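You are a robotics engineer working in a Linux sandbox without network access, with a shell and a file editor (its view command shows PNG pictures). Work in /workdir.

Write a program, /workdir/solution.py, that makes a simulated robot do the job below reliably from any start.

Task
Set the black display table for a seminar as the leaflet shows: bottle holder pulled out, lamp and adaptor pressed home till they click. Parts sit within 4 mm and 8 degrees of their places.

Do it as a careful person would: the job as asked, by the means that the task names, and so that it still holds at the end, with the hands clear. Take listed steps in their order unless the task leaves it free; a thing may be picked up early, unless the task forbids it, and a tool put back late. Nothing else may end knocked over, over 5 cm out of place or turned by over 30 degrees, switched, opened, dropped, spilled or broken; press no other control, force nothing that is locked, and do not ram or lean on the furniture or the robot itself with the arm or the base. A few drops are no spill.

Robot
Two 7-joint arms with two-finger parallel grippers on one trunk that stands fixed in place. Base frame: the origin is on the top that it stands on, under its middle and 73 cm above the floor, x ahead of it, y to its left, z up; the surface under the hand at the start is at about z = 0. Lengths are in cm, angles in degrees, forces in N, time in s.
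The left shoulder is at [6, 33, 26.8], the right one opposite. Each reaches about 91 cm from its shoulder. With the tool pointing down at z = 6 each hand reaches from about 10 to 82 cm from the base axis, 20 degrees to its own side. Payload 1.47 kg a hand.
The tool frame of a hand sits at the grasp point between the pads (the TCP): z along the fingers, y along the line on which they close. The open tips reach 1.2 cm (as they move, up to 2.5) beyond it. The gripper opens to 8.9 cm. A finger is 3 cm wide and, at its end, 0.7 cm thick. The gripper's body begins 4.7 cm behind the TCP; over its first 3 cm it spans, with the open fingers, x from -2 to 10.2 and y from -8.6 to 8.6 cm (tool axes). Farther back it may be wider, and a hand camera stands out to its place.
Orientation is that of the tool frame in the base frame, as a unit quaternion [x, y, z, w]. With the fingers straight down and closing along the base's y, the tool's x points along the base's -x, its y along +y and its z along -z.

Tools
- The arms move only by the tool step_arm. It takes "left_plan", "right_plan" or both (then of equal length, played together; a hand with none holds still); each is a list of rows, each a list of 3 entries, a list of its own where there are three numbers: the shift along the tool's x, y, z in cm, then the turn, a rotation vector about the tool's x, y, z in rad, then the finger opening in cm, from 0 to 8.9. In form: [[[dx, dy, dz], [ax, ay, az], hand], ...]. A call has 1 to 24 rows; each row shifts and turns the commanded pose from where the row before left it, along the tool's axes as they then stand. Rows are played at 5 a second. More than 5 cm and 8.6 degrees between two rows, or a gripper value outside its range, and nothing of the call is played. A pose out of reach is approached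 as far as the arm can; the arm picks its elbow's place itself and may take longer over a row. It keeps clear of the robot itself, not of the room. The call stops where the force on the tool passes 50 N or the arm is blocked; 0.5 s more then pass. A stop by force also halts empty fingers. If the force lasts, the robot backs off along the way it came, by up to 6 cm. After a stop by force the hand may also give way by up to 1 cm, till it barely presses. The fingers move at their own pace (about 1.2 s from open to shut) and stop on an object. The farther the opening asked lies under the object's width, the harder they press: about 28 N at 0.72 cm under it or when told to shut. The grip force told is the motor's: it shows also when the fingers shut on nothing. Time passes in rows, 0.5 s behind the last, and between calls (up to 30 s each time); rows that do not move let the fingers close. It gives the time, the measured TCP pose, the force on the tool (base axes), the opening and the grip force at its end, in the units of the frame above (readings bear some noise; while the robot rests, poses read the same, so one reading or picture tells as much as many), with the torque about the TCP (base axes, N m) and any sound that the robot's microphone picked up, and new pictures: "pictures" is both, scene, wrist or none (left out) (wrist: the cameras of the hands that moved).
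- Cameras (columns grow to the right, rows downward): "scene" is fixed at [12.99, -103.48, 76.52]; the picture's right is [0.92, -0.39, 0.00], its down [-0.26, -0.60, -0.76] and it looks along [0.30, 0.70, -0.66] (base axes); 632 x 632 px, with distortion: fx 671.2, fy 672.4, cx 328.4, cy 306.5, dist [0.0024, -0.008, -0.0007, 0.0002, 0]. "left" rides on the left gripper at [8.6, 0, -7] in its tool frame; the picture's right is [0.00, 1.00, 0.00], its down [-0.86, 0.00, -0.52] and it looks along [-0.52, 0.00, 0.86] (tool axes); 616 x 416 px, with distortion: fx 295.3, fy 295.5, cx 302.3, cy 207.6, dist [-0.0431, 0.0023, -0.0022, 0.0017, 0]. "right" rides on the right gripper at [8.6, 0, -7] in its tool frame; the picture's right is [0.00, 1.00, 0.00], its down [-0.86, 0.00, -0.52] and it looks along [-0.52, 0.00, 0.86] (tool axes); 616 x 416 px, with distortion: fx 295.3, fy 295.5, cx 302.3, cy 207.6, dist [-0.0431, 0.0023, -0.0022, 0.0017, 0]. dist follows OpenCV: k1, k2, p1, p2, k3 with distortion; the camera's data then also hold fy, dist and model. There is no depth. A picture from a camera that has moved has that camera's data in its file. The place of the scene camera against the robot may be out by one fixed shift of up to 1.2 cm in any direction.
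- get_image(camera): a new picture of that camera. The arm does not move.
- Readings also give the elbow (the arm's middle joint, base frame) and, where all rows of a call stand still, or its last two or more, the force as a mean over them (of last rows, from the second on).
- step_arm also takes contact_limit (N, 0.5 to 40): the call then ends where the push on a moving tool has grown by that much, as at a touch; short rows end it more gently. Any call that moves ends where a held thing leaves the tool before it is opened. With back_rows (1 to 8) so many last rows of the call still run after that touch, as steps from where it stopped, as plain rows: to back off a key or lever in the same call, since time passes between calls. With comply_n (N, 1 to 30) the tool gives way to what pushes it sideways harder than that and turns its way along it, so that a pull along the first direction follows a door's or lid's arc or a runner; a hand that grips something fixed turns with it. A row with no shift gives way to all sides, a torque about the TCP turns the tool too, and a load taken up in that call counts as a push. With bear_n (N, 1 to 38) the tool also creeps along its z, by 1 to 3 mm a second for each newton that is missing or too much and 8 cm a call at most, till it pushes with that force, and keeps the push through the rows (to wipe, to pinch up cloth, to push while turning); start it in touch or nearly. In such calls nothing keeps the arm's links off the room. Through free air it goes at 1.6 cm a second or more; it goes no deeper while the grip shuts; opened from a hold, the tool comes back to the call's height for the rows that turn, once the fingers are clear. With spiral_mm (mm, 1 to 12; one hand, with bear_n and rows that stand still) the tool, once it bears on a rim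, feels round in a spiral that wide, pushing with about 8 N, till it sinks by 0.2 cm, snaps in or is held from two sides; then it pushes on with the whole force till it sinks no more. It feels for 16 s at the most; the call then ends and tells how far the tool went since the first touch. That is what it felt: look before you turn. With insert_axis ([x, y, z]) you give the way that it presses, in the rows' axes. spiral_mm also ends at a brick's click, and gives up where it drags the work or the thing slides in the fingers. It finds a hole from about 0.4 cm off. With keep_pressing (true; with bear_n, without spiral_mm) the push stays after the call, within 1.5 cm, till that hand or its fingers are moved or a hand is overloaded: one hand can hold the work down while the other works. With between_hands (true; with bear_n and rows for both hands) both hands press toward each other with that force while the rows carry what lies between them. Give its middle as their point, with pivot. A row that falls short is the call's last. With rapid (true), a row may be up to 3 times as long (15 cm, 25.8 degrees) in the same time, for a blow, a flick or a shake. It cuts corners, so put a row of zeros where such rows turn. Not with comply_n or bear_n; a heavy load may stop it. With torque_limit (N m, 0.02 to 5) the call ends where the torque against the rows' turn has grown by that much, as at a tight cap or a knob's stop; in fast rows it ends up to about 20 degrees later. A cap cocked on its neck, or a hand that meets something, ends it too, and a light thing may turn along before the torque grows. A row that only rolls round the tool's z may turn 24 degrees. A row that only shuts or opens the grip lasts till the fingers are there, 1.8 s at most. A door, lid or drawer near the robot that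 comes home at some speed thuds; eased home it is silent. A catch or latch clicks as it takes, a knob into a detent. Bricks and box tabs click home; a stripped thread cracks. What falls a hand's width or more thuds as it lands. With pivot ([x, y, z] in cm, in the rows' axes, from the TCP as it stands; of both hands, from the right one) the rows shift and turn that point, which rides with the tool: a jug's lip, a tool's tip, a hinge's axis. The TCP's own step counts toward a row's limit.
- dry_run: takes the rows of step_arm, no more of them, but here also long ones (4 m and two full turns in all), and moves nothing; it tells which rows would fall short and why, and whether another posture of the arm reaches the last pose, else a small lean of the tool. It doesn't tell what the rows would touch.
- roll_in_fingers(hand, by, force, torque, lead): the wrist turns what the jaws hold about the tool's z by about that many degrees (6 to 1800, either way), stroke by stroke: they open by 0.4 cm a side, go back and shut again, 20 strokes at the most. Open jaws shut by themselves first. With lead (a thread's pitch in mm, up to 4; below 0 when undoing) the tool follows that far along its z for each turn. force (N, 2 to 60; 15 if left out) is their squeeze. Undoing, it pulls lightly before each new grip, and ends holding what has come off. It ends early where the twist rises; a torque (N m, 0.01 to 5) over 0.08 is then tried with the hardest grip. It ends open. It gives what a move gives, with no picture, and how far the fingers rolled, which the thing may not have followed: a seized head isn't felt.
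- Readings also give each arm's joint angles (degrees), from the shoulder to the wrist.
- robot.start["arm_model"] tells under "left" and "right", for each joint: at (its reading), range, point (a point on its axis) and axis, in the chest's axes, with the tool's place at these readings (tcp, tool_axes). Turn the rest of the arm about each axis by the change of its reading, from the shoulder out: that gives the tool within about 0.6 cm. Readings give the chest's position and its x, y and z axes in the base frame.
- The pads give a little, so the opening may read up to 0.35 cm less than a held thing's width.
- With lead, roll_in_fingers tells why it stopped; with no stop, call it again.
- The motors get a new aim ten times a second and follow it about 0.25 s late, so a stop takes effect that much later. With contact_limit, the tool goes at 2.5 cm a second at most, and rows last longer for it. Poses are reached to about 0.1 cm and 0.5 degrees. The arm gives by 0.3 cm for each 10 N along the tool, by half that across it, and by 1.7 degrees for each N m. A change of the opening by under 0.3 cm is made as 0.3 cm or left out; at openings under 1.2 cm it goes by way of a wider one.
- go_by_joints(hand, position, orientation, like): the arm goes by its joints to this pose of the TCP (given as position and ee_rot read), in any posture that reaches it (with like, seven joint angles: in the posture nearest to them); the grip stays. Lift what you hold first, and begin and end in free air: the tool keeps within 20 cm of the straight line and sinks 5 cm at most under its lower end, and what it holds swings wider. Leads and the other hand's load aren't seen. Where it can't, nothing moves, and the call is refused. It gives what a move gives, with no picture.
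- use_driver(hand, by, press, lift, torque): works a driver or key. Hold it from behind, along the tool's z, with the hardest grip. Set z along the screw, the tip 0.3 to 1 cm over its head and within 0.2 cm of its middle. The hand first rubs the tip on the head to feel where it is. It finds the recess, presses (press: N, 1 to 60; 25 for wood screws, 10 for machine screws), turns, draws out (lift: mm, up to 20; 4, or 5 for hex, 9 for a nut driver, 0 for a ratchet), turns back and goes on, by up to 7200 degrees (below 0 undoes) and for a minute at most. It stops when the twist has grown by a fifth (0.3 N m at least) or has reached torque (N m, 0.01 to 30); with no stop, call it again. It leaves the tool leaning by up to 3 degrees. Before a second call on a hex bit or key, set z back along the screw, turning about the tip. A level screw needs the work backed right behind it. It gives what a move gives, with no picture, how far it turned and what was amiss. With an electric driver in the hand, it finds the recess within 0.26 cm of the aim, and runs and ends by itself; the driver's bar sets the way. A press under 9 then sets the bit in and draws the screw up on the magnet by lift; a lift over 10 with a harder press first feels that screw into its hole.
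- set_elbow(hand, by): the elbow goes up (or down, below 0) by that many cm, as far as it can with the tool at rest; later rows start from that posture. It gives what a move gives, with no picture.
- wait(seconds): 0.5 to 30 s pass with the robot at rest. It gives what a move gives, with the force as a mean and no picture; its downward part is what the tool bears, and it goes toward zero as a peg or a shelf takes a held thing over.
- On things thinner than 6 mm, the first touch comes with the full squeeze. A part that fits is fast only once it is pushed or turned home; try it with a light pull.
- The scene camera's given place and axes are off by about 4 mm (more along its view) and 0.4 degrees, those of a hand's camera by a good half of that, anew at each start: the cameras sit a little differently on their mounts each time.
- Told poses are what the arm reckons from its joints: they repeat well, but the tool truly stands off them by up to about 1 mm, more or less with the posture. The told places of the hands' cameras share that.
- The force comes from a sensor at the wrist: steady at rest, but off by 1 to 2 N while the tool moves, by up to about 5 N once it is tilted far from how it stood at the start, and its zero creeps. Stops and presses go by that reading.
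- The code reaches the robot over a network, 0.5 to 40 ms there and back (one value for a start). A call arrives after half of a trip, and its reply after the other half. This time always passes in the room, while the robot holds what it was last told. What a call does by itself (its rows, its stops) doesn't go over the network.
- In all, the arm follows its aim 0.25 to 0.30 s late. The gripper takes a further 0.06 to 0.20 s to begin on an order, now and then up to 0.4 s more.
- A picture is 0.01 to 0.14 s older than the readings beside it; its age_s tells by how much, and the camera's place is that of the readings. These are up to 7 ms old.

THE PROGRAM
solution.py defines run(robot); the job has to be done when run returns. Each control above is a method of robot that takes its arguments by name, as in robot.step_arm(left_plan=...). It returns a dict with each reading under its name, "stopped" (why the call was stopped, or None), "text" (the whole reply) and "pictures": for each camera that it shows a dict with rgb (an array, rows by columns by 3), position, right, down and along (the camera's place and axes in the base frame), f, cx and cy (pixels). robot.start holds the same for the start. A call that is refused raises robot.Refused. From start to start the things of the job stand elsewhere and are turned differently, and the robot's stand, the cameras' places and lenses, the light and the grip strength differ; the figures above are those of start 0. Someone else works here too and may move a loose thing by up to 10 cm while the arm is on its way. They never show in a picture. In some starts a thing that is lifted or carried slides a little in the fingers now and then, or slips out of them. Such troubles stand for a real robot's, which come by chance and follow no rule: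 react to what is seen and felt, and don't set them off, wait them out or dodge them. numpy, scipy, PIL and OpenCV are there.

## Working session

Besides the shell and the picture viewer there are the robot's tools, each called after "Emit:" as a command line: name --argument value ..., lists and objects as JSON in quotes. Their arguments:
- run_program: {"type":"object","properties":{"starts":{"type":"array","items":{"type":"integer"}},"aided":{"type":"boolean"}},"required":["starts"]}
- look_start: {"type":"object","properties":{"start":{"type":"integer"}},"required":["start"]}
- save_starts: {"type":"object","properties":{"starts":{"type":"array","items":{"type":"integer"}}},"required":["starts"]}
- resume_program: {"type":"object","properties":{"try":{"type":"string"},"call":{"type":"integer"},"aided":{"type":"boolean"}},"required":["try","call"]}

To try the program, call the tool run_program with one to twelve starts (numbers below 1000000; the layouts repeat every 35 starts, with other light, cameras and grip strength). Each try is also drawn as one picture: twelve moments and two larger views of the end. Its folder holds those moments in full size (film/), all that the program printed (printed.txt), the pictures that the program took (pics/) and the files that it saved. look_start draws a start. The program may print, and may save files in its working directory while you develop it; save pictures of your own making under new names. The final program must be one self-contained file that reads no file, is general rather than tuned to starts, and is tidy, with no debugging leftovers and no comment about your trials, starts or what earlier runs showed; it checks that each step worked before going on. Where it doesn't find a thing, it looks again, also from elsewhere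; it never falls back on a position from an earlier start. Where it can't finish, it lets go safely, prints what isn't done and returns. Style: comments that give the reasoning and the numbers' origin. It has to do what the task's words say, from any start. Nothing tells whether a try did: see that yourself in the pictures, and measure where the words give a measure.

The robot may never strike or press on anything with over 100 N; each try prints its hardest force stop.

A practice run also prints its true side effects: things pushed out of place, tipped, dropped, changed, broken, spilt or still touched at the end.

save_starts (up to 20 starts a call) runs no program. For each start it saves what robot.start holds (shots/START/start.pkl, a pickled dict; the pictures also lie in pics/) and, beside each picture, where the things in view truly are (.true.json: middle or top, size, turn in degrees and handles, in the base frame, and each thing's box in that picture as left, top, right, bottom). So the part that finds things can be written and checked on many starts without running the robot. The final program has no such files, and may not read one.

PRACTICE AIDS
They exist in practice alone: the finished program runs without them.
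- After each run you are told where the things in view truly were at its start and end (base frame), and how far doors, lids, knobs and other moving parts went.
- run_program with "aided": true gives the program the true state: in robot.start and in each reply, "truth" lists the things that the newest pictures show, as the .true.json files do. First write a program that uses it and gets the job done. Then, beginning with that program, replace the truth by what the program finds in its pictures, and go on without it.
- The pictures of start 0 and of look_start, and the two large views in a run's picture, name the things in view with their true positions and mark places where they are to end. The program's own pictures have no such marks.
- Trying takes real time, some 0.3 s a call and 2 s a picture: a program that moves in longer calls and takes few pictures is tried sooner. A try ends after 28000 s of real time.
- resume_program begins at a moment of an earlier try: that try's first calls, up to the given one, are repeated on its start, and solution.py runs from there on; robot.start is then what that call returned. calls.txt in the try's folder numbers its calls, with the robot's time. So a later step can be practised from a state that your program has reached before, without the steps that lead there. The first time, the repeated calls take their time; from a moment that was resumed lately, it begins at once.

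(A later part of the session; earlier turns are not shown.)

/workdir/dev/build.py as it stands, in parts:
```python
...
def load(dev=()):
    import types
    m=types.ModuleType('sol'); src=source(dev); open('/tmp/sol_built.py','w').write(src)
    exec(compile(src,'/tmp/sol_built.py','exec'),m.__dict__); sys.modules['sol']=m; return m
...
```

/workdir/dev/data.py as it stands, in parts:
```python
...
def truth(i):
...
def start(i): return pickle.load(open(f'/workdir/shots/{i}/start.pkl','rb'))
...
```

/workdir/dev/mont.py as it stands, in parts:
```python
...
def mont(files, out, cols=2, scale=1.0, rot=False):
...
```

```bash
cd /workdir; cat src/55_motion.py dev/rec.py dev/e5.py dev/build.py
```

```text
# ---------------------------------------------------------------------------
# Moving an arm
# ---------------------------------------------------------------------------

# The hand's camera: its place in the tool frame, and the way that it looks.
LENS, GAZE = np.array([8.56, 0.0, -7.0]), np.array([-0.518, 0.0, 0.856])
SWINGS = (0, 30, -30, 60, -60)   # elbow postures that are tried, as joint 3's angle
ROOM = 1.5        # cm kept from everything in joint moves, which end up to 2 degrees off in posture
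SKY = 21.0        # nothing loose is taller than the 18.2 cm post; long moves stay above this
# How far each joint can move the hand, cm for a rad: sets how finely a move is checked.
LEVERS = np.array([65, 65, 45, 50, 25, 30, 13.0])


def viewpoint(like, point, distance):
    """The tool pose, turned as like, whose camera has the point in its middle."""
    pose = like.copy()
    pose[:3, 3] = point - like[:3, :3] @ (LENS + distance * GAZE)
    return pose


class Arm:
    def __init__(self, rig, hand):
        self.rig, self.hand = rig, hand
        self.chain = Chain(rig.reading, hand)
        self.camera = Camera()
        self.asked = min(WIDE, self.opening)
        self.load = np.zeros((0, 4))

    def read(self, name):
        return self.rig.reading[f"{self.hand}_{name}"]

    @property
    def pose(self):
        pose = at(*self.read("position"))
        pose[:3, :3] = Rotation.from_quat(self.read("ee_rot")).as_matrix()
        return pose

    @property
    def joints(self):
        return np.radians(self.read("joint angles"))

    @property
    def opening(self):
        return self.read("opening")

    @property
    def force(self):
        return np.array(self.read("wrist_force"))

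    @property
    def other(self):
        return self.rig.arms[HANDS[self.hand == "left"]]

    def outline(self, opening=None):
        """The hand and what it holds, as spheres in the tool frame."""
        return np.vstack([hand_spheres(round(self.opening if opening is None else opening, 1)), self.load])

    def spheres(self):
        tool, points, axes = self.chain.forward(self.joints)
        return np.vstack([self.chain.link_spheres(points, axes), moved_spheres(tool, self.outline())])

    def clearances(self, postures, obstacles, outline, other=True):
        """For each posture: the least distance to the room or to the robot itself,
        and the height of the hand's or its load's lowest point."""
        tools, points, axes = self.chain.forward(np.atleast_2d(postures))
        links, hand = self.chain.link_spheres(points, axes), moved_spheres(tools, outline)
        moving = np.concatenate([links[:, 5:], hand], axis=1)
        clear = obstacles.clearances(moving.reshape(-1, 4)).reshape(len(moving), -1).min(axis=1)
        partner = self.other.spheres()
        # The other arm's small spheres add little, and if it will move away only its column counts.
        partner = partner[partner[:, 3] > 0.7] if other else partner[:6]
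        # The robot checks its own body again, exactly; its bare gaps count for ROOM more.
        own = np.minimum.reduce([sphere_gaps(moving, np.vstack([MAST, partner])),
                                 sphere_gaps(hand, links[:, NEAR_LINKS]),
                                 sphere_gaps(links[:, FAR_LINKS], links[:, :6]) + 1.0])
        return np.minimum(clear, own + 0.5), (hand[..., 2] - hand[..., 3]).min(axis=1)

    def posture(self, pose, obstacles, outline=None, other=True):
        """Joints that put the tool at pose with room all round, else None."""
        outline = self.outline() if outline is None else outline
        if obstacles.clearances(moved_spheres(pose, outline)).min() < ROOM:
            return None
        for swing in SWINGS:
            joints = self.chain.solve(pose, swing)
            if joints is not None and self.clearances(joints, obstacles, outline, other)[0][0] >= ROOM:
                return joints
        return None

    def route(self, goal, obstacles):
        """Postures that lead to goal by straight joint moves, else None. The way is
        searched through raised and drawn-in copies of both ends; low flight costs extra."""
        outline, chain = self.outline(), self.chain
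        nodes = [self.joints, goal]
        ends, lowest = self.clearances(np.array(nodes), obstacles, outline)
        for joints, low in zip(nodes[:2], lowest):
            tool = chain.forward(joints)[0]
            outward = (place_of(tool) - chain.shoulder) * [1, 1, 0]
            rise = max(SKY + 1 - low, 0)
            for lift, radius in ((rise, None), (rise + 9, None), (rise, 32), (rise + 9, 40), (rise / 2, 28)):
                shift = lift * UP + (0 if radius is None else radius * unit(outward) - outward)
                node = chain.follow(at(*shift) @ tool, joints) if length(shift) > 1 else None
                if node is not None and chain.room(node) > 1:
                    nodes.append(node)
        for one, two in itertools.combinations(list(nodes[2:]), 2):
            if abs(one[6] - two[6]) > 0.5 and gap(chain.forward(one)[0], chain.forward(two)[0])[0] > 15:
                nodes += [np.r_[one[:6], two[6]], np.r_[two[:6], one[6]]][:max(0, 24 - len(nodes))]

        def price(i, j):
            span = np.abs(nodes[j] - nodes[i]) @ LEVERS
            way = np.linspace(nodes[i], nodes[j], int(span / 3) + 3)
            clear, low = self.clearances(way, obstacles, outline)
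            # An end that lies in a tight place may be left or reached, but no closer.
            need = min([ROOM] + [ends[k] - 0.15 for k in (i, j) if k < 2])
            if clear.min() < need:
                return None
            sideways = length(np.diff(chain.forward(way)[0][:, :2, 3], axis=0))
            return 25 + span + 12 * sideways @ step_up(low[1:], SKY, SKY - 3) + 10 * max(0, 3 - clear[1:-1].min())

        # Lazy shortest path: a leg is checked only once its bare length makes it the best.
        queue, done = [(0.0, 0.0, True, [0])], set()
        while queue:
            _, spent, checked, path = heapq.heappop(queue)
            if path[-1] in done:
                continue
            rest = np.abs(goal - nodes[path[-1]]) @ LEVERS
            if not checked:
                cost = price(*path[-2:])
                if cost is not None:
                    heapq.heappush(queue, (spent + cost + rest, spent + cost, True, path))
                continue
            if path[-1] == 1:
                return [nodes[i] for i in path[1:]]
            done.add(path[-1])
            for j in set(range(len(nodes))) - done:
                guess = 25 + (np.abs(nodes[j] - nodes[path[-1]]) + np.abs(goal - nodes[j])) @ LEVERS
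                heapq.heappush(queue, (spent + guess, spent, False, path + [j]))
        return None

    def travel(self, goal, obstacles):
        """Go to the posture goal through free air."""
        way = self.route(goal, obstacles)
        if way is None:
            raise Trouble(f"no free way for the {self.hand} arm")
        for node in way:
            # Hops of 45 degrees at most keep the robot's own joint move on the checked line.
            start = self.joints
            hops = int(np.abs(node - start)[:6].max() / np.radians(45)) + 1
            for joints in np.linspace(start, node, hops + 1)[1:]:
                tool = self.chain.forward(joints)[0]
                reply = self.rig.call("go_by_joints", hand=self.hand, position=place_of(tool).tolist(),
                                      orientation=Rotation.from_matrix(tool[:3, :3]).as_quat().tolist(),
                                      like=np.degrees(joints).tolist())
                if reply["stopped"] or gap(self.pose, tool)[0] > 1.5:
                    raise Trouble(f"the {self.hand} arm did not arrive: {reply['stopped']}")

    def play(self, rows, **options):
        """Play rows, as many calls as they take. Gives why they stopped, or None."""
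        for first in range(0, len(rows), 24):
            reply = self.rig.call("step_arm", **{f"{self.hand}_plan": rows[first:first + 24]}, **options)
            if reply["stopped"]:
                return reply["stopped"]
        return None

    def slide(self, *poses, pace=2.0, **options):
        """Move the tool along straight lines through the poses, pace cm a row."""
        rows, here = [], self.pose
        for pose in poses:
            distance, angle = gap(here, pose)
            count = int(max(distance / pace, angle / min(3 * pace + 1, 8))) + 1
            stations = [between(here, pose, k / count) for k in range(count + 1)]
            for one, two in zip(stations, stations[1:]):
                step = inverse(one) @ two
                rows.append([place_of(step).tolist(), rotation_vector(step).tolist(), self.asked])
            here = pose
        return self.play(rows, **options)

    def stand(self, count=1, **options):
        return self.play([[[0, 0, 0], [0, 0, 0], self.asked]] * count, **options)

    def grip(self, opening):
        self.asked = float(np.clip(opening, 0, WIDE))
        self.stand()

    def look(self):
        # The arm trails its aim by 0.3 s and a picture is up to 0.14 s old: let it settle.
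        self.rig.call("wait", seconds=0.5)
        picture = self.rig.call("get_image", camera=self.hand)["pictures"][self.hand]
        return Shot(picture, self.camera, self.pose, self.opening)


class Rig:
    """The robot, with its newest readings and the sounds that it has heard."""

    def __init__(self, robot):
        self.robot, self.reading = robot, dict(robot.start)
        self.clicks = 0
        self.arms = {hand: Arm(self, hand) for hand in HANDS}

    def call(self, control, **arguments):
        try:
            reply = getattr(self.robot, control)(**arguments)
        except self.robot.Refused as refusal:
            raise Trouble(f"{control} was refused: {refusal}") from refusal
        self.reading.update(reply)
        return reply
# ---- development only: recorder
import pickle as _pickle, builtins as _b, time as _time
_log = open('log.txt', 'w')
def say(*a):
    _b.print(*[np.round(x, 2).tolist() if isinstance(x, np.ndarray) else (round(x, 2) if isinstance(x, float) else x) for x in a], file=_log, flush=True)
class Recorder:
    def __init__(s, robot):
        s.r = robot; s.Refused = robot.Refused; s.start = robot.start; s.f = open('calls.pkl', 'wb'); s.n = 0; s.truth = {}
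        s.keep('start', {}, robot.start)
    def keep(s, name, a, r):
        d = dict(r)
        d['pictures'] = {c: {**p, 'rgb': cv2.imencode('.png', p['rgb'], [cv2.IMWRITE_PNG_COMPRESSION, 1])[1]} for c, p in (r.get('pictures') or {}).items()}
        _pickle.dump((name, a, d), s.f); s.f.flush()
        for t in r.get('truth') or []: s.truth[t['name']] = t
    def __getattr__(s, name):
        def f(**a):
            try: r = getattr(s.r, name)(**a)
            except s.Refused as e:
                _pickle.dump((name, a, str(e)), s.f); say('   REFUSED', name, str(e)); raise
            s.n += 1; s.keep(name, a, r)
            extra = [l for l in r['text'].split('\n') if not l.startswith(('clock', 'left_', 'right_', 'chest', 'left joints', 'right joints', 'pictures'))]
            if extra: say('   #', s.n, name, r.get('clock'), ' | '.join(extra)[:420])
            return r
        return f
def tpose(t):
    return flat(t['centre'][0], t['centre'][1], t['yaw'], t['centre'][2])
def run(robot):
    R = Recorder(robot); rig = Rig(R); L, Rt = rig.arms['left'], rig.arms['right']
    P = make_parts(); tr = R.truth
    names = {'pen block':'pen block','adaptor':'mains adaptor','lamp post':'lamp post','lamp head':'lamp head','bottle':'small bottle','tablet':'display tablet','phone':'phone'}
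    for k, v in names.items(): P[k].pose = tpose(tr[v])
    P['first marker'].pose = flat(44.0, 13.3, 0, 7.1); P['second marker'].pose = flat(47.5, 18.1, 0, 7.1)
    table = flat(29.7, -21.9, 0); leaf = flat(48.35, -25.9, 0)
    def obs(*without):
        return Obstacles([WORKTOP] + [b.placed(table) for b in TABLE_BOXES + SURROUNDINGS] + [b.placed(leaf) for b in LEAFLET_BOXES] + [b for p in P.values() if p.name not in without for b in p.placed()])
    def go(arm, pose, *without):
        q = arm.posture(pose, obs(*without))
        if q is None: raise Trouble('no posture %s' % place_of(pose))
        t = _time.process_time(); arm.travel(q, obs(*without)); say('go', arm.hand, place_of(pose), np.degrees(arm.joints), _time.process_time()-t)
    def park(arm): go(arm, flat(24, 56*(1 if arm is L else -1), 180, 40) @ DOWN)
    def tell(arm, what, name=None):
        s = arm.look(); t = R.truth.get(name, {})
        say(what, 'call', R.n, place_of(arm.pose), 'F', arm.force, 'op', arm.opening, arm.read('grasp_force'), t.get('centre'), t.get('yaw'), t.get('tilt'))
    def pick(arm, key, tname, grip, lift):
        p = P[key]; G = p.pose @ grip.tool
        arm.grip(WIDE)
        go(arm, viewpoint(G, carry(G, [0,0,0]), 19)); tell(arm, 'view', tname)
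        arm.grip(grip.width + 1.6); arm.slide(at(0,0,5) @ G); arm.slide(G, pace=0.5, contact_limit=5)
        arm.grip(0); tell(arm, 'held', tname)
        arm.slide(at(0,0,lift) @ G, pace=1); tell(arm, 'lifted', tname)
        arm.load = moved_spheres(inverse(grip.tool), p.spheres); p.pose = None
    def show(arm, tname, y):
        # the other hand looks at the held thing from the side
        go(arm, flat(33, y, -90 if arm is Rt else 90, 36) @ DOWN)
        o = arm.other
        V = viewpoint(turn('z', -90 if o is L else 90) @ DOWN @ turn('y', -55), np.array([33, y, 30.]), 27)
        go(o, V); tell(o, 'side', tname)
        go(arm, flat(33, y, 180, 36) @ DOWN); tell(o, 'side', tname); park(o)
    def put(arm, key, tname, grip, goal, above, force, deep=1.5):
        G = goal @ grip.tool
        go(arm, at(0,0,above+2) @ G); arm.slide(at(0,0,above) @ G); tell(arm, 'hover', tname)
        arm.slide(at(0,0,-deep) @ G, pace=0.25, contact_limit=3); tell(arm, 'touch', tname)
        for f in force:
            arm.stand(8, bear_n=f); say('bear', f, place_of(arm.pose), arm.force)
        tell(arm, 'pressed', tname)
        P[key].pose = arm.pose @ inverse(grip.tool); say('reckoned', place_of(P[key].pose))
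        arm.grip(grip.width + 1.4); arm.load = np.zeros((0,4)); arm.slide(at(0,0,7) @ arm.pose); arm.grip(WIDE); tell(arm, 'left', tname)
    park(L)
    def G(key, yaw, cost=0):
        return min(P[key].grips, key=lambda g: abs(g.cost-cost)*100 + gap(P[key].pose @ g.tool, turn('z', yaw) @ DOWN)[1])
    g = G('pen block', -80, .7); pick(Rt, 'pen block', 'pen block', g, 6)
    goal = table @ flat(*POCKET, -90, 7.3)
    put(Rt, 'pen block', 'pen block', g, goal, 3.5, [5])
    block = P['pen block'].pose
    park(Rt)
    for key, hy in (('first marker', -1.65), ('second marker', 1.65)):
        g = G(key, 60); pick(L, key, 'board marker', g, 5)
        if hy < 0: show(L, 'board marker', 5)
        goal = flat(39.62, -15.05+hy, 30+180, block[2,3]+2.2+5.9-3)
        put(L, key, 'board marker', g, goal, 4.5, [4], 2)
    park(L)
    g = G('adaptor', 137); pick(Rt, 'adaptor', 'mains adaptor', g, 6); show(Rt, 'mains adaptor', -15)
    put(Rt, 'adaptor', 'mains adaptor', g, table @ flat(*SOCKET, 90, 8.05), 3.5, [6, 12, 18, 24, 30])
    g = G('lamp post', -37); pick(Rt, 'lamp post', 'lamp post', g, 5); show(Rt, 'lamp post', -15)
    put(Rt, 'lamp post', 'lamp post', g, table @ flat(*LAMP_FOOT, 180, 6.9+8.5-2), 3.5, [6, 12, 18, 24, 30], 2)
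    post = P['lamp post'].pose
    g = G('lamp head', 210); pick(Rt, 'lamp head', 'lamp head', g, 6); show(Rt, 'lamp head', -15)
    put(Rt, 'lamp head', 'lamp head', g, table @ flat(*LAMP_FOOT, -90, post[2,3]+8.5) @ at(-HUB,0,0), 3, [6, 12, 18, 24, 30])
    park(Rt)
    K = table @ KNOB @ at(-0.7, 0, -0.7) @ DOWN @ at(0,0,-2.5)
    L.grip(3.6); go(L, at(0,0,8) @ K); tell(L, 'knob'); L.slide(K, pace=0.5, contact_limit=5); L.grip(0); tell(L, 'knob held')
    for k in range(10):
        st = L.slide(at(-1,0,0) @ L.pose, pace=0.3, contact_limit=15); say('pull', place_of(L.pose), L.force)
        if st: break
    L.grip(3.6); L.slide(at(0,0,10) @ L.pose); L.grip(WIDE); tell(L, 'out'); say(R.truth['display table bottle holder'])
    for yaw, pitch in ((0, 25), (270, 0), (320, -20)):
        go(L, viewpoint(turn('z', yaw) @ DOWN @ turn('y', pitch), np.array([25.5, -3.6, 5]), 24)); tell(L, 'holder')
import glob,sys
def source(dev=(), skip=()):
    return '\n\n'.join(open(f).read() for f in sorted(glob.glob('/workdir/src/*.py')) if not any(s in f for s in skip)) + ''.join('\n\n'+open('/workdir/dev/'+d).read() for d in dev)
def load(dev=()):
    import types
    m=types.ModuleType('sol'); src=source(dev); open('/tmp/sol_built.py','w').write(src)
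    exec(compile(src,'/tmp/sol_built.py','exec'),m.__dict__); sys.modules['sol']=m; return m
if __name__=='__main__':
    open('/workdir/solution.py','w').write(source(sys.argv[1:]))
```

```bash
cd /workdir; cat dev/data.py dev/mont.py dev/meas.py; cat runs/008_start1/printed.txt | tail -30; ls runs/008_start1/film runs/008_start1/pics | head -60; python3 -c "
import sys; sys.path.insert(0,'dev')
from data import *
for t in truth(1).values() if isinstance(truth(1),dict) else truth(1): print(t)
"
```

```text
import json,pickle,numpy as np,cv2
def truth(i):
    th={}
    for c in ['scene','left','right']:
        t=json.load(open(f'/workdir/shots/{i}/pics/000_{c}.true.json'))
        for x in t['things']:
            k=x['name']
            if k=='board marker':
                th.setdefault('markers',[])
                if not any(m['centre']==x['centre'] for m in th['markers']): th['markers'].append(x)
            else: th[k]=x
    return th
def start(i): return pickle.load(open(f'/workdir/shots/{i}/start.pkl','rb'))
def proj(p,P):
    P=np.asarray(P,float); d=P-p['position']
    z=d@p['along']; x=d@p['right']/z; y=d@p['down']/z
    k1,k2,p1,p2,k3=p['dist'] if 'dist' in p else (0,0,0,0,0); r=x*x+y*y; g=1+k1*r+k2*r*r+k3*r**3
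    return np.stack([p['cx']+p['f']*(x*g+2*p1*x*y+p2*(r+2*x*x)), p['cy']+p.get('fy',p['f'])*(y*g+p1*(r+2*y*y)+2*p2*x*y)],-1)
def rect(p,o,u,v,us,vs,s):
    U,V=np.meshgrid(np.arange(us[0],us[1],1/s),np.arange(vs[0],vs[1],1/s))
    q=proj(p,np.array(o)+U[...,None]*np.array(u)+V[...,None]*np.array(v)).astype(np.float32)
    return cv2.remap(cv2.cvtColor(p['rgb'],cv2.COLOR_RGB2BGR),q[...,0],q[...,1],cv2.INTER_CUBIC)
def grid(im,us,vs,s,step=2):
    for u in np.arange(np.ceil(us[0]/step)*step,us[1],step):
        x=int(round((u-us[0])*s)); im[::5,x]=(0,0,255); cv2.putText(im,f'{u:g}',(x+1,10),0,.35,(255,255,0),1)
    for v in np.arange(np.ceil(vs[0]/step)*step,vs[1],step):
        y=int(round((v-vs[0])*s)); im[y,::5]=(0,0,255); cv2.putText(im,f'{v:g}',(0,y-1),0,.35,(255,255,0),1)
    return im
def pk(run,n): return pickle.load(open(f'/workdir/runs/{run}/{n}.pkl','rb'))
def gam(im,g=.6): return (255*(im/255.)**g).astype(np.uint8)
import sys, cv2, numpy as np, pickle
def load(f):
    if f.endswith('.pkl'):
        return cv2.cvtColor(pickle.load(open(f,'rb'))['pic']['rgb'], cv2.COLOR_RGB2BGR)
    return cv2.imread(f)
def mont(files, out, cols=2, scale=1.0, rot=False):
    ims=[load(f) if isinstance(f,str) else f for f in files]
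    if rot: ims=[i[::-1,::-1] for i in ims]
    ims=[cv2.resize(i,None,fx=scale,fy=scale,interpolation=cv2.INTER_CUBIC if scale>1 else cv2.INTER_AREA) for i in ims]
    h=max(i.shape[0] for i in ims); w=max(i.shape[1] for i in ims)
    rows=-(-len(ims)//cols)
    M=np.zeros((rows*h,cols*w,3),np.uint8)
    for k,i in enumerate(ims):
        M[k//cols*h:k//cols*h+i.shape[0],k%cols*w:k%cols*w+i.shape[1]]=i
    cv2.imwrite(out,M)
if __name__=='__main__':
    a=sys.argv
    mont(a[5:],a[1],int(a[2]),float(a[3]),a[4]=='r')
import sys; sys.path.insert(0,'/workdir/dev')
from data import *; from mont import *; import build
from scipy.optimize import least_squares
from scipy.spatial.transform import Rotation as Rot
S=build.load()
def mkshot(run,n,cams):
    d=pk(run,n); st=d['state']; p=d['pic']
    h=min(('left','right'),key=lambda h:np.linalg.norm(np.array(st[h+'_position'])-p['position']))
    T=S.at(*st[h+'_position']); T[:3,:3]=Rot.from_quat(st[h+'_ee_rot']).as_matrix()
    s=S.Shot(p,cams[h],T,st[h+'_opening']); s.hand=h; s.name=n; return s
def overlay(shot,shape,pose,boxes=(),scale=3,pad=25,g=.7,crop=True):
    L=shot.lines(shape,pose,boxes)
    im=gam(cv2.cvtColor(shot.raw,cv2.COLOR_RGB2BGR),g)
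    if not len(L): return im[:50,:50]
    px,ac=shot.draw(L,pose)
    x0,y0=np.maximum(px.min(0)-pad,0).astype(int) if crop else (0,0); x1,y1=(px.max(0)+pad).astype(int) if crop else (9999,9999)
    im=cv2.resize(im[y0:y1,x0:x1],None,fx=scale,fy=scale,interpolation=cv2.INTER_CUBIC)
    for p in px:
        cv2.circle(im,tuple(int(round(v*8)) for v in (p-[x0,y0]+.5)*scale-.5),8,(0,0,255),-1,cv2.LINE_AA,3)
    return im
def srect(s,o,u,v,us,vs,sc,g=.6,step=1):
    U,V=np.meshgrid(np.arange(us[0],us[1],1/sc),np.arange(vs[0],vs[1],1/sc))
    q=s.project(np.array(o)+U[...,None]*np.array(u)+V[...,None]*np.array(v)).astype(np.float32)
    return grid(gam(cv2.remap(cv2.cvtColor(s.raw,cv2.COLOR_RGB2BGR),q[...,0],q[...,1],cv2.INTER_CUBIC),g),us,vs,sc,step)
def cams1():
    cams={h:S.Camera() for h in S.HANDS}
    for h,e in pickle.load(open('/workdir/dev/cal1.pkl','rb')).items(): cams[h].error=e
    return cams
           ~~~~~~~~~~~~^^
Refused: it found no way there; nothing moved

The above exception was the direct cause of the following exception:

Traceback (most recent call last):
  File "solution.py", line 971, in run
    g = G('adaptor', 137); pick(Rt, 'adaptor', 'mains adaptor', g, 6); show(Rt, 'mains adaptor', -15)
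                           ~~~~^^^^^^^^^^^^^^^^^^^^^^^^^^^^^^^^^^^^^^
  File "solution.py", line 936, in pick
    go(arm, viewpoint(G, carry(G, [0,0,0]), 19)); tell(arm, 'view', tname)
    ~~^^^^^^^^^^^^^^^^^^^^^^^^^^^^^^^^^^^^^^^^^^
  File "solution.py", line 928, in go
    t = _time.process_time(); arm.travel(q, obs(*without)); say('go', arm.hand, place_of(pose), np.degrees(arm.joints), _time.process_time()-t)
                              ~~~~~~~~~~^^^^^^^^^^^^^^^^^^
  File "solution.py", line 830, in travel
    reply = self.rig.call("go_by_joints", hand=self.hand, position=place_of(tool).tolist(),
  File "solution.py", line 883, in call
    raise Trouble(f"{control} was refused: {refusal}") from refusal
<run_path>.Trouble: go_by_joints was refused: it found no way there; nothing moved
runs/008_start1/film:
00_0s.png
01_12s.png
02_30s.png
03_41s.png
04_55s.png
05_72s.png
06_83s.png
07_101s.png
08_118s.png
09_131s.png
10_159s.png
11_170s.png

runs/008_start1/pics:
000_left.json
000_left.png
000_right.json
000_right.png
000_scene.json
000_scene.png
011_right.json
011_right.png
018_right.json
018_right.png
021_right.json
021_right.png
029_right.json
029_right.png
033_right.json
033_right.png
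036_right.json
036_right.png
042_right.json
042_right.png
055_left.json
055_left.png
062_left.json
062_left.png
066_left.json
066_left.png
073_right.json
073_right.png
077_right.json
077_right.png
087_left.json
087_left.png
091_left.json
091_left.png
094_left.json
094_left.png
100_left.json
100_left.png
105_left.json
105_left.png
112_left.json
112_left.png
115_left.json
115_left.png
123_left.json
{'name': 'small bottle', 'centre': [19.5, -12.0, 8.3], 'size': [5.8, 5.8, 16.6], 'yaw': 79.0, 'tilt': 0, 'foot_top_z': [0.0, 16.6]}
{'name': 'display tablet', 'centre': [40.5, -55.2, 8.1], 'size': [21.3, 1.0, 13.8], 'yaw': -7.0, 'tilt': 0, 'foot_top_z': [1.2, 15.0], 'box': [-17, -14, 101, 110]}
{'name': 'phone', 'centre': [39.9, -59.9, 8.2], 'size': [6.8, 0.8, 14.0], 'yaw': -7.0, 'tilt': 0, 'foot_top_z': [1.2, 15.2]}
[{'name': 'board marker', 'centre': [47.5, 18.1, 7.1], 'size': [1.4, 1.4, 11.8], 'yaw': -127.0, 'tilt': 0, 'foot_top_z': [1.2, 13.0], 'box': [151, 202, 174, 228]}, {'name': 'board marker', 'centre': [44.0, 13.3, 7.1], 'size': [1.4, 1.4, 11.8], 'yaw': -127.0, 'tilt': 0, 'foot_top_z': [1.2, 13.0], 'box': [176, 221, 197, 245]}]
{'name': 'pen block', 'centre': [19.0, -20.3, 2.2], 'size': [6.0, 3.2, 4.4], 'yaw': -170.0, 'tilt': 0, 'foot_top_z': [0.0, 4.4]}
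{'name': 'lamp post', 'centre': [51.2, 7.6, 9.7], 'size': [1.2, 1.2, 17.0], 'yaw': -127.0, 'tilt': 0, 'foot_top_z': [1.2, 18.2]}
{'name': 'lamp head', 'centre': [22.0, -42.4, 1.0], 'size': [13.8, 2.6, 2.0], 'yaw': -150.0, 'tilt': 0, 'foot_top_z': [0.0, 2.0]}
{'name': 'mains adaptor', 'centre': [17.1, -31.3, 3.0], 'size': [4.4, 3.0, 5.9], 'yaw': -43.0, 'tilt': 0, 'foot_top_z': [0.0, 5.9]}
{'name': 'leaflet', 'centre': [58.0, -25.9, 20.0], 'size': [42.0, 19.3, 26.5], 'yaw': -90.0, 'tilt': 0, 'foot_top_z': [6.7, 33.2], 'box': [15, 59, 624, 421]}
{'name': 'display table bottle holder', 'centre': [35.5, -3.6, 5.0], 'handles': [[28.7, -3.6, 6.2]], 'moves': 'slides', 'axis': [-1.0, 0.0, 0.0], 'now': 0.0, 'shut_open': [0.0, 8.6]}
{'name': 'marker board', 'centre': [49.4, 12.7, 1.8], 'size': [11.6, 14.0, 3.6], 'yaw': -127.0, 'tilt': 0, 'foot_top_z': [0.0, 3.6]}
{'name': 'device block', 'centre': [40.2, -57.6, 1.5], 'size': [9.0, 17.0, 3.0], 'yaw': -97.0, 'tilt': 0, 'foot_top_z': [0.0, 3.0], 'box': [70, -15, 120, 65]}
{'name': 'adaptor rest', 'centre': [23.9, -27.6, 1.3], 'size': [6.4, 4.4, 2.5], 'yaw': -90.0, 'tilt': 0, 'foot_top_z': [0.0, 2.5]}
```

View /workdir/runs/008_start1/film.png

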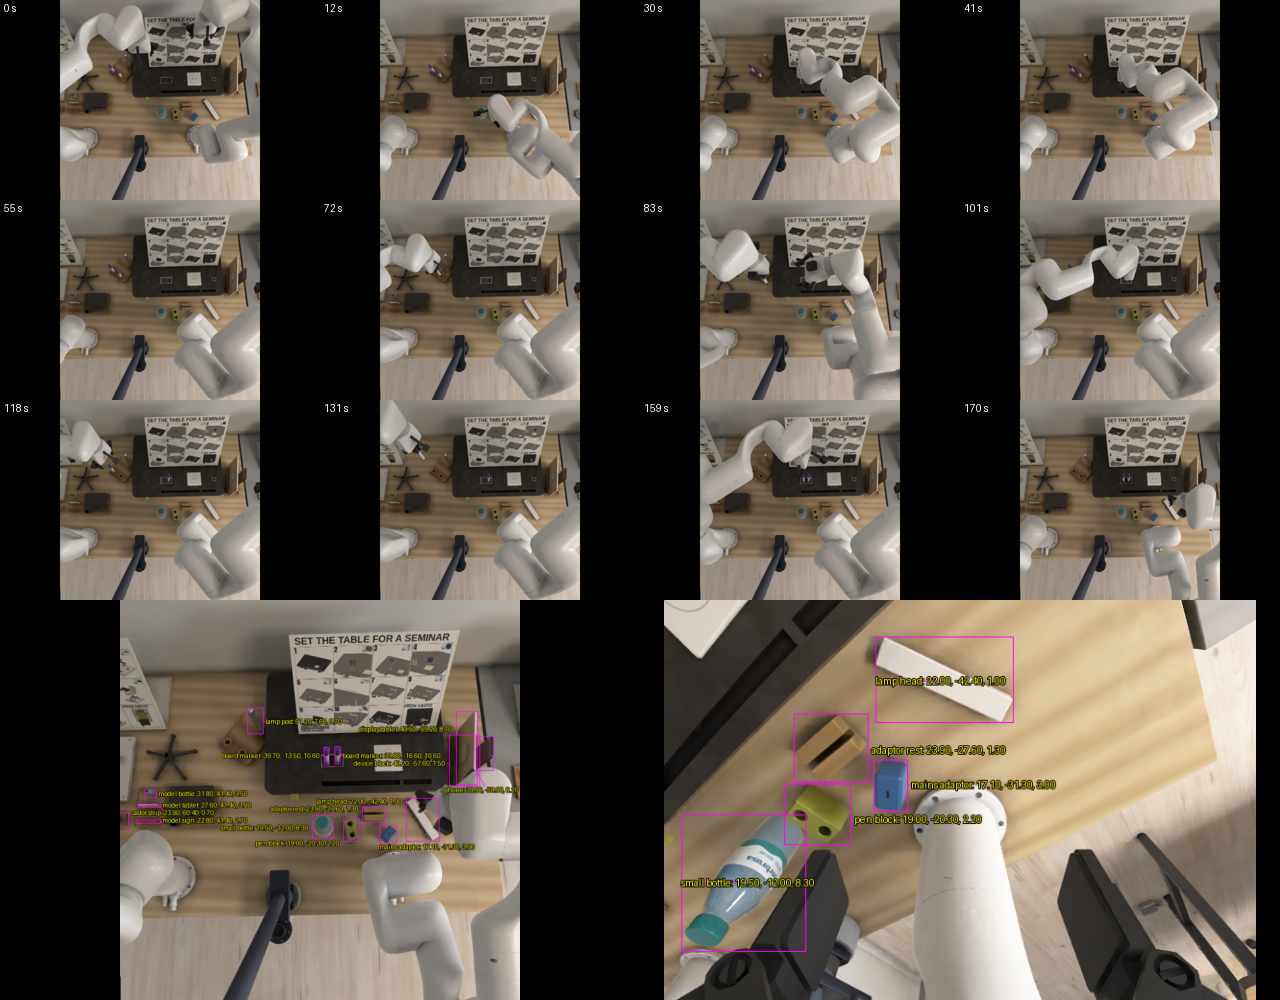

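```bash
cd /workdir; cat > dev/calls.py <<'E'
import pickle,cv2,numpy as np,glob
def rundir(k):
    return sorted(glob.glob(f'/workdir/runs/{int(k):03d}_*'))[0] if str(k).isdigit() else k
def calls(k):
    out=[]
    with open(rundir(k)+'/calls.pkl','rb') as f:
        while True:
            try: out.append(pickle.load(f))
            except Exception: break
    return out
def numbered(k):
    return [c for c in calls(k) if not isinstance(c[2],str)]
def pic(c,cam=None):
    ps=c[2]['pictures']; p=dict(ps[cam or list(ps)[0]]); p['rgb']=cv2.imdecode(p['rgb'],1); return p
def bgr(c,cam=None): return pic(c,cam)['rgb'][...,::-1].copy()
E
python3 - <<'E'
import sys; sys.path.insert(0,'dev')
from calls import *; from mont import *
C=numbered(8)
for n in range(8,17): print(n,C[n][0],C[n][2].get('right_position'),C[n][2].get('right_wrist_force'),C[n][2].get('right_wrist_torque'),C[n][2].get('right_opening'))
mont([bgr(C[n]) for n in (9,15,60,63,71,77)],'v/a.png',2,1.0)
print(calls(8)[-1]); print(C[-1][2]['right_joint angles'],C[-1][2]['right_position'])
print(C[12][2]['text'])
E
```

```text
8 wait [18.8, -19.08, 13.99] [0.0, 0.0, -0.1] [0.0, 0.0, 0.0] 8.87
9 get_image None None None None
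10 step_arm [18.8, -19.08, 13.99] [-0.2, 0.2, -0.1] [-0.03, -0.04, 0.0] 7.6
11 step_arm [19.08, -20.12, 9.82] [-1.5, 0.7, 4.6] [0.44, -0.1, 0.11] 7.6
12 step_arm [18.96, -20.16, 9.82] [-0.1, 0.2, 1.1] [0.11, 0.01, 0.02] 7.6
13 step_arm [18.98, -20.21, 9.86] [-0.7, 0.9, 2.5] [0.19, -0.04, 0.04] 0.0
14 wait [18.98, -20.21, 9.86] [-0.8, 0.8, 2.5] [0.18, -0.07, 0.04] 0.0
15 get_image None None None None
16 step_arm [18.93, -20.35, 10.61] [-0.2, 0.1, -0.1] [-0.02, -0.04, -0.01] 0.0
('go_by_joints', {'hand': 'right', 'position': [18.040898216000627, -32.17351806180188, 14.679656892755656], 'orientation': [0.9304194284525219, -0.36649649636710385, -7.196948804123935e-05, 1.1362777689430153e-05], 'like': [38.75061940452487, -101.55468969412718, -29.999999999999996, 178.84667690775467, -30.11134490236941, 102.55895188604256, 81.15962561523882]}, 'it found no way there; nothing moved')
[9.0, -79.1, -20.1, 159.0, -20.2, 100.0, 37.1] [18.65, -40.6, 24.81]
clock: 16.6
left_position: [24.03, 55.89, 39.98]
left_ee_rot: [1.0, 0.0, 0.0, 0.0]
left_wrist_force: [0.3, 0.0, -0.1]
left_wrist_torque: [0.0, 0.06, -0.01]
left_opening: 8.87
left_grasp_force: 0.1
left_joint angles: [-51.4, -33.8, -0.3, 119.0, -0.1, 94.8, -51.7]
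left_elbow: [-1.51, 23.7, 54.1]
right_position: [18.96, -20.16, 9.82]
right_ee_rot: [0.643, 0.766, 0.003, -0.003]
right_wrist_force: [-0.1, 0.2, 1.1]
right_wrist_torque: [0.11, 0.01, 0.02]
right_opening: 7.6
right_grasp_force: 0.2
right_joint angles: [80.1, -73.9, -48.2, 178.3, -47.7, 74.6, -21.3]
right_elbow: [5.2, -60.4, 38.29]
right joints allow a turn about the tool's z of: [240.0, -170.0]
chest position: [-0.01, 0.01, 26.79]
chest axes: [[1.0, 0.0, 0.0], [0.0, 1.0, 0.0], [0.0, 0.0, 1.0]]
stopped in row 1 (right hand): the force on the tool changed by as much as was asked; the commanded pose now lies on the row's line, as far along as the tool got
```

View /workdir/v/a.png

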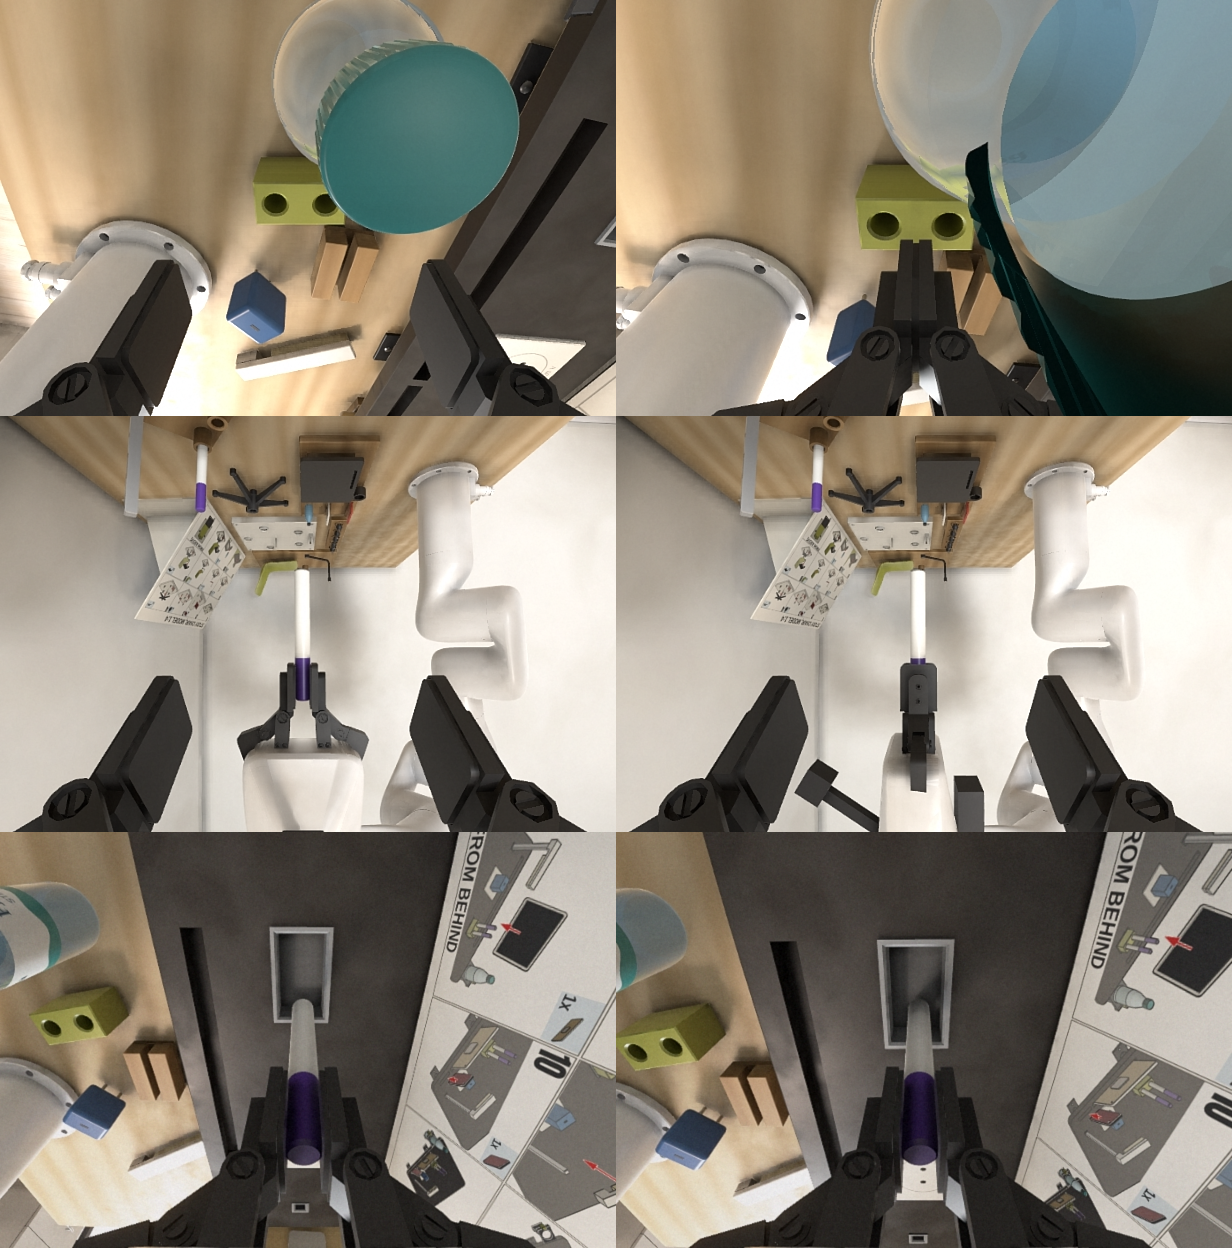

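```bash
cd /workdir; python3 - <<'E'
import sys; sys.path.insert(0,'dev')
from data import *
s=start(1); print(s['arm_model']['right']['range'], s['arm_model']['left']['range']); print(list(s.keys()))
for i in range(35):
    t=truth(i); h=t['display table bottle holder']['centre']; o=np.array([h[0]-5.8,h[1]-18.3])
    def f(k):
        if k not in t: return '   --            '
        x=t[k]; return '(%5.1f,%5.1f,%4d)'%(x['centre'][0]-o[0],x['centre'][1]-o[1],x['yaw'])
    print(i,'tab (%4.1f,%5.1f)'%tuple(o),*[k[:4]+f(k) for k in ('pen block','mains adaptor','lamp head','small bottle','marker board','device block','leaflet')])
E
```

```text
[[-175.0, 175.0], [-116.0, 118.0], [-175.0, 175.0], [-3.0, 181.0], [-175.0, 175.0], [-95.0, 178.0], [-175.0, 175.0]] [[-175.0, 175.0], [-116.0, 118.0], [-175.0, 175.0], [-3.0, 181.0], [-175.0, 175.0], [-95.0, 178.0], [-175.0, 175.0]]
['stopped', 'text', 'clock', 'left_position', 'left_ee_rot', 'left_wrist_force', 'left_wrist_torque', 'left_opening', 'left_grasp_force', 'left_joint angles', 'left_elbow', 'right_position', 'right_ee_rot', 'right_wrist_force', 'right_wrist_torque', 'right_opening', 'right_grasp_force', 'right_joint angles', 'right_elbow', 'chest position', 'chest axes', 'pictures', 'arm_model']
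0 tab (29.7,-31.9) pen (-10.6,  2.4,  16) main( -7.5, 22.0, 152) lamp( -7.7,-20.4,-131) smal   --             mark( 15.3, 38.3,-121) devi(  3.4,-35.3, -99) leaf( 25.4, -2.4, -82)
1 tab (29.7,-21.9) pen (-10.7,  1.6,-170) main(-12.6, -9.4, -43) lamp( -7.7,-20.5,-150) smal(-10.2,  9.9,  79) mark( 19.7, 34.6,-127) devi( 10.5,-35.7, -97) leaf( 28.3, -4.0, -90)
2 tab (29.7, -1.9) pen ( -3.3,  4.6,  40) main   --             lamp( -7.9,-18.7,  36) smal( -7.0, 26.8,  89) mark(  7.0, 31.6, -91) devi   --             leaf( 27.8,  0.1, -87)
3 tab (24.7,-31.9) pen ( -5.4,  7.1,  47) main( -3.5,-23.9,  10) lamp(-15.1,-13.7,-173) smal   --             mark( 13.6, 39.4, -82) devi   --             leaf( 25.6,  2.8, -86)
4 tab (29.7, -1.9) pen (-21.7, -3.3,-103) main(-12.3, 16.1, -65) lamp(-13.8,-13.9, -15) smal(-11.9, 31.1, 170) mark(  7.0, 32.3, -74) devi   --             leaf( 26.5, -3.6, -89)
5 tab (29.7, -1.9) pen (-18.2, 22.6,  16) main(-20.6, -6.5,  26) lamp( -9.7,-15.5,-170) smal( -6.5,  9.7, 103) mark( 21.5, 34.3,-122) devi(  3.4,-34.9, -98) leaf( 28.7,  0.6, -91)
6 tab (29.7, -1.9) pen    --             main(-14.3,  0.4, 105) lamp(-16.2,-15.8, -65) smal( -4.0, 11.0, -46) mark( 20.7, 38.9, -82) devi( -1.5,-35.7, -84) leaf( 25.4, -1.7, -82)
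7 tab (29.7, -1.9) pen (-12.5,  7.2, -85) main(-13.2, 17.6, 122) lamp(-15.2,-17.0, -69) smal( -5.0, 19.5, -48) mark( 16.7, 34.9, -61) devi(  2.6,-31.4,-115) leaf( 26.1,  2.2, -88)
8 tab (24.7,  3.1) pen (-17.2,-11.6,  28) main(  3.2, 31.7, 108) lamp( -7.3,-23.1, 144) smal( -4.1, 11.0, -21) mark( 15.5, 36.3, -89) devi   --             leaf( 27.0, -4.5, -92)
9 tab (29.7,-26.9) pen ( -5.0, 15.7, 156) main( -6.2,  8.9, 158) lamp( -7.8,-15.0,-175) smal(-19.8, 22.4, 129) mark( 15.9, 36.8, -83) devi( -0.2,-35.3,-100) leaf( 26.8, -3.7, -96)
10 tab (29.7, -1.9) pen (-19.8, 14.4,  -6) main( -3.2, 21.1, -56) lamp( -6.5,-17.3, -28) smal( -4.5, 36.9,  -2) mark(  7.2, 33.0, -90) devi   --             leaf( 26.0,  2.3, -84)
11 tab (29.7, -1.9) pen ( -5.0,-31.5, -95) main(-14.1,-16.7,-114) lamp( -3.1,-19.3,-104) smal( -9.9, 31.9, -13) mark( 16.0, 38.8,-122) devi   --             leaf( 26.8, -2.7, -92)
12 tab (29.7,-21.9) pen (-18.4, -1.4,  61) main   --             lamp(-13.9,-21.6,  25) smal( -5.9,  4.5, -75) mark( 21.3, 37.7,-112) devi( 12.2,-34.2, -73) leaf( 26.7,  2.4, -84)
13 tab (29.7, -1.9) pen ( -6.4,  2.9,-135) main(-16.8,-12.5, 118) lamp( -6.2,-17.6,  63) smal( -7.7, 16.4,  96) mark( 18.0, 40.4, -73) devi(  9.3,-34.0,-105) leaf( 26.0,  1.9, -89)
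14 tab (29.7, -1.9) pen ( -8.1,  7.6,-113) main(-11.7,-16.4,  31) lamp(-10.2,-23.2,  -9) smal(-10.2, 35.2, 152) mark( 19.0, 38.9, -79) devi(  0.4,-33.8, -82) leaf( 27.6, -0.8, -92)
15 tab (29.7, -1.9) pen (-18.8, -3.9, 139) main( -4.6, 16.5,  79) lamp( -6.5,-18.7, -59) smal( -9.0, 28.5,-149) mark( 16.8, 40.3, -88) devi   --             leaf( 27.4, -1.5, -85)
16 tab (29.7, -1.9) pen ( -3.6,  2.2,-144) main(-12.6,  6.7, 150) lamp(-15.4, -7.9, -81) smal( -5.1, 25.6,-109) mark( 17.7, 39.4,-102) devi   --             leaf( 27.4, -4.6, -92)
17 tab (19.7, -1.9) pen (-16.1,-11.0,-152) main( -6.9, 24.0, 177) lamp( -4.0,-19.6, -58) smal( -8.3, 10.1,  45) mark( 15.9, 36.3, -77) devi   --             leaf( 27.1, -1.7, -95)
18 tab (29.7,-21.9) pen    --             main(-17.8, 13.7,  71) lamp(-11.6,-25.9,   3) smal(-19.8, 24.9, -22) mark( 14.0, 40.8,-101) devi(  2.2,-35.3, -97) leaf( 26.0,  2.8, -84)
19 tab (24.7,  3.1) pen ( -6.0, 22.1,  -2) main( -6.5, 10.2,  18) lamp(-16.6,-17.8,  65) smal( -2.9, 37.6,-175) mark( 17.0, 34.5, -75) devi   --             leaf( 26.5, -4.8, -92)Traceback (most recent call last):
  File "<stdin>", line 5, in <module>
KeyError: 'display table bottle holder'
```

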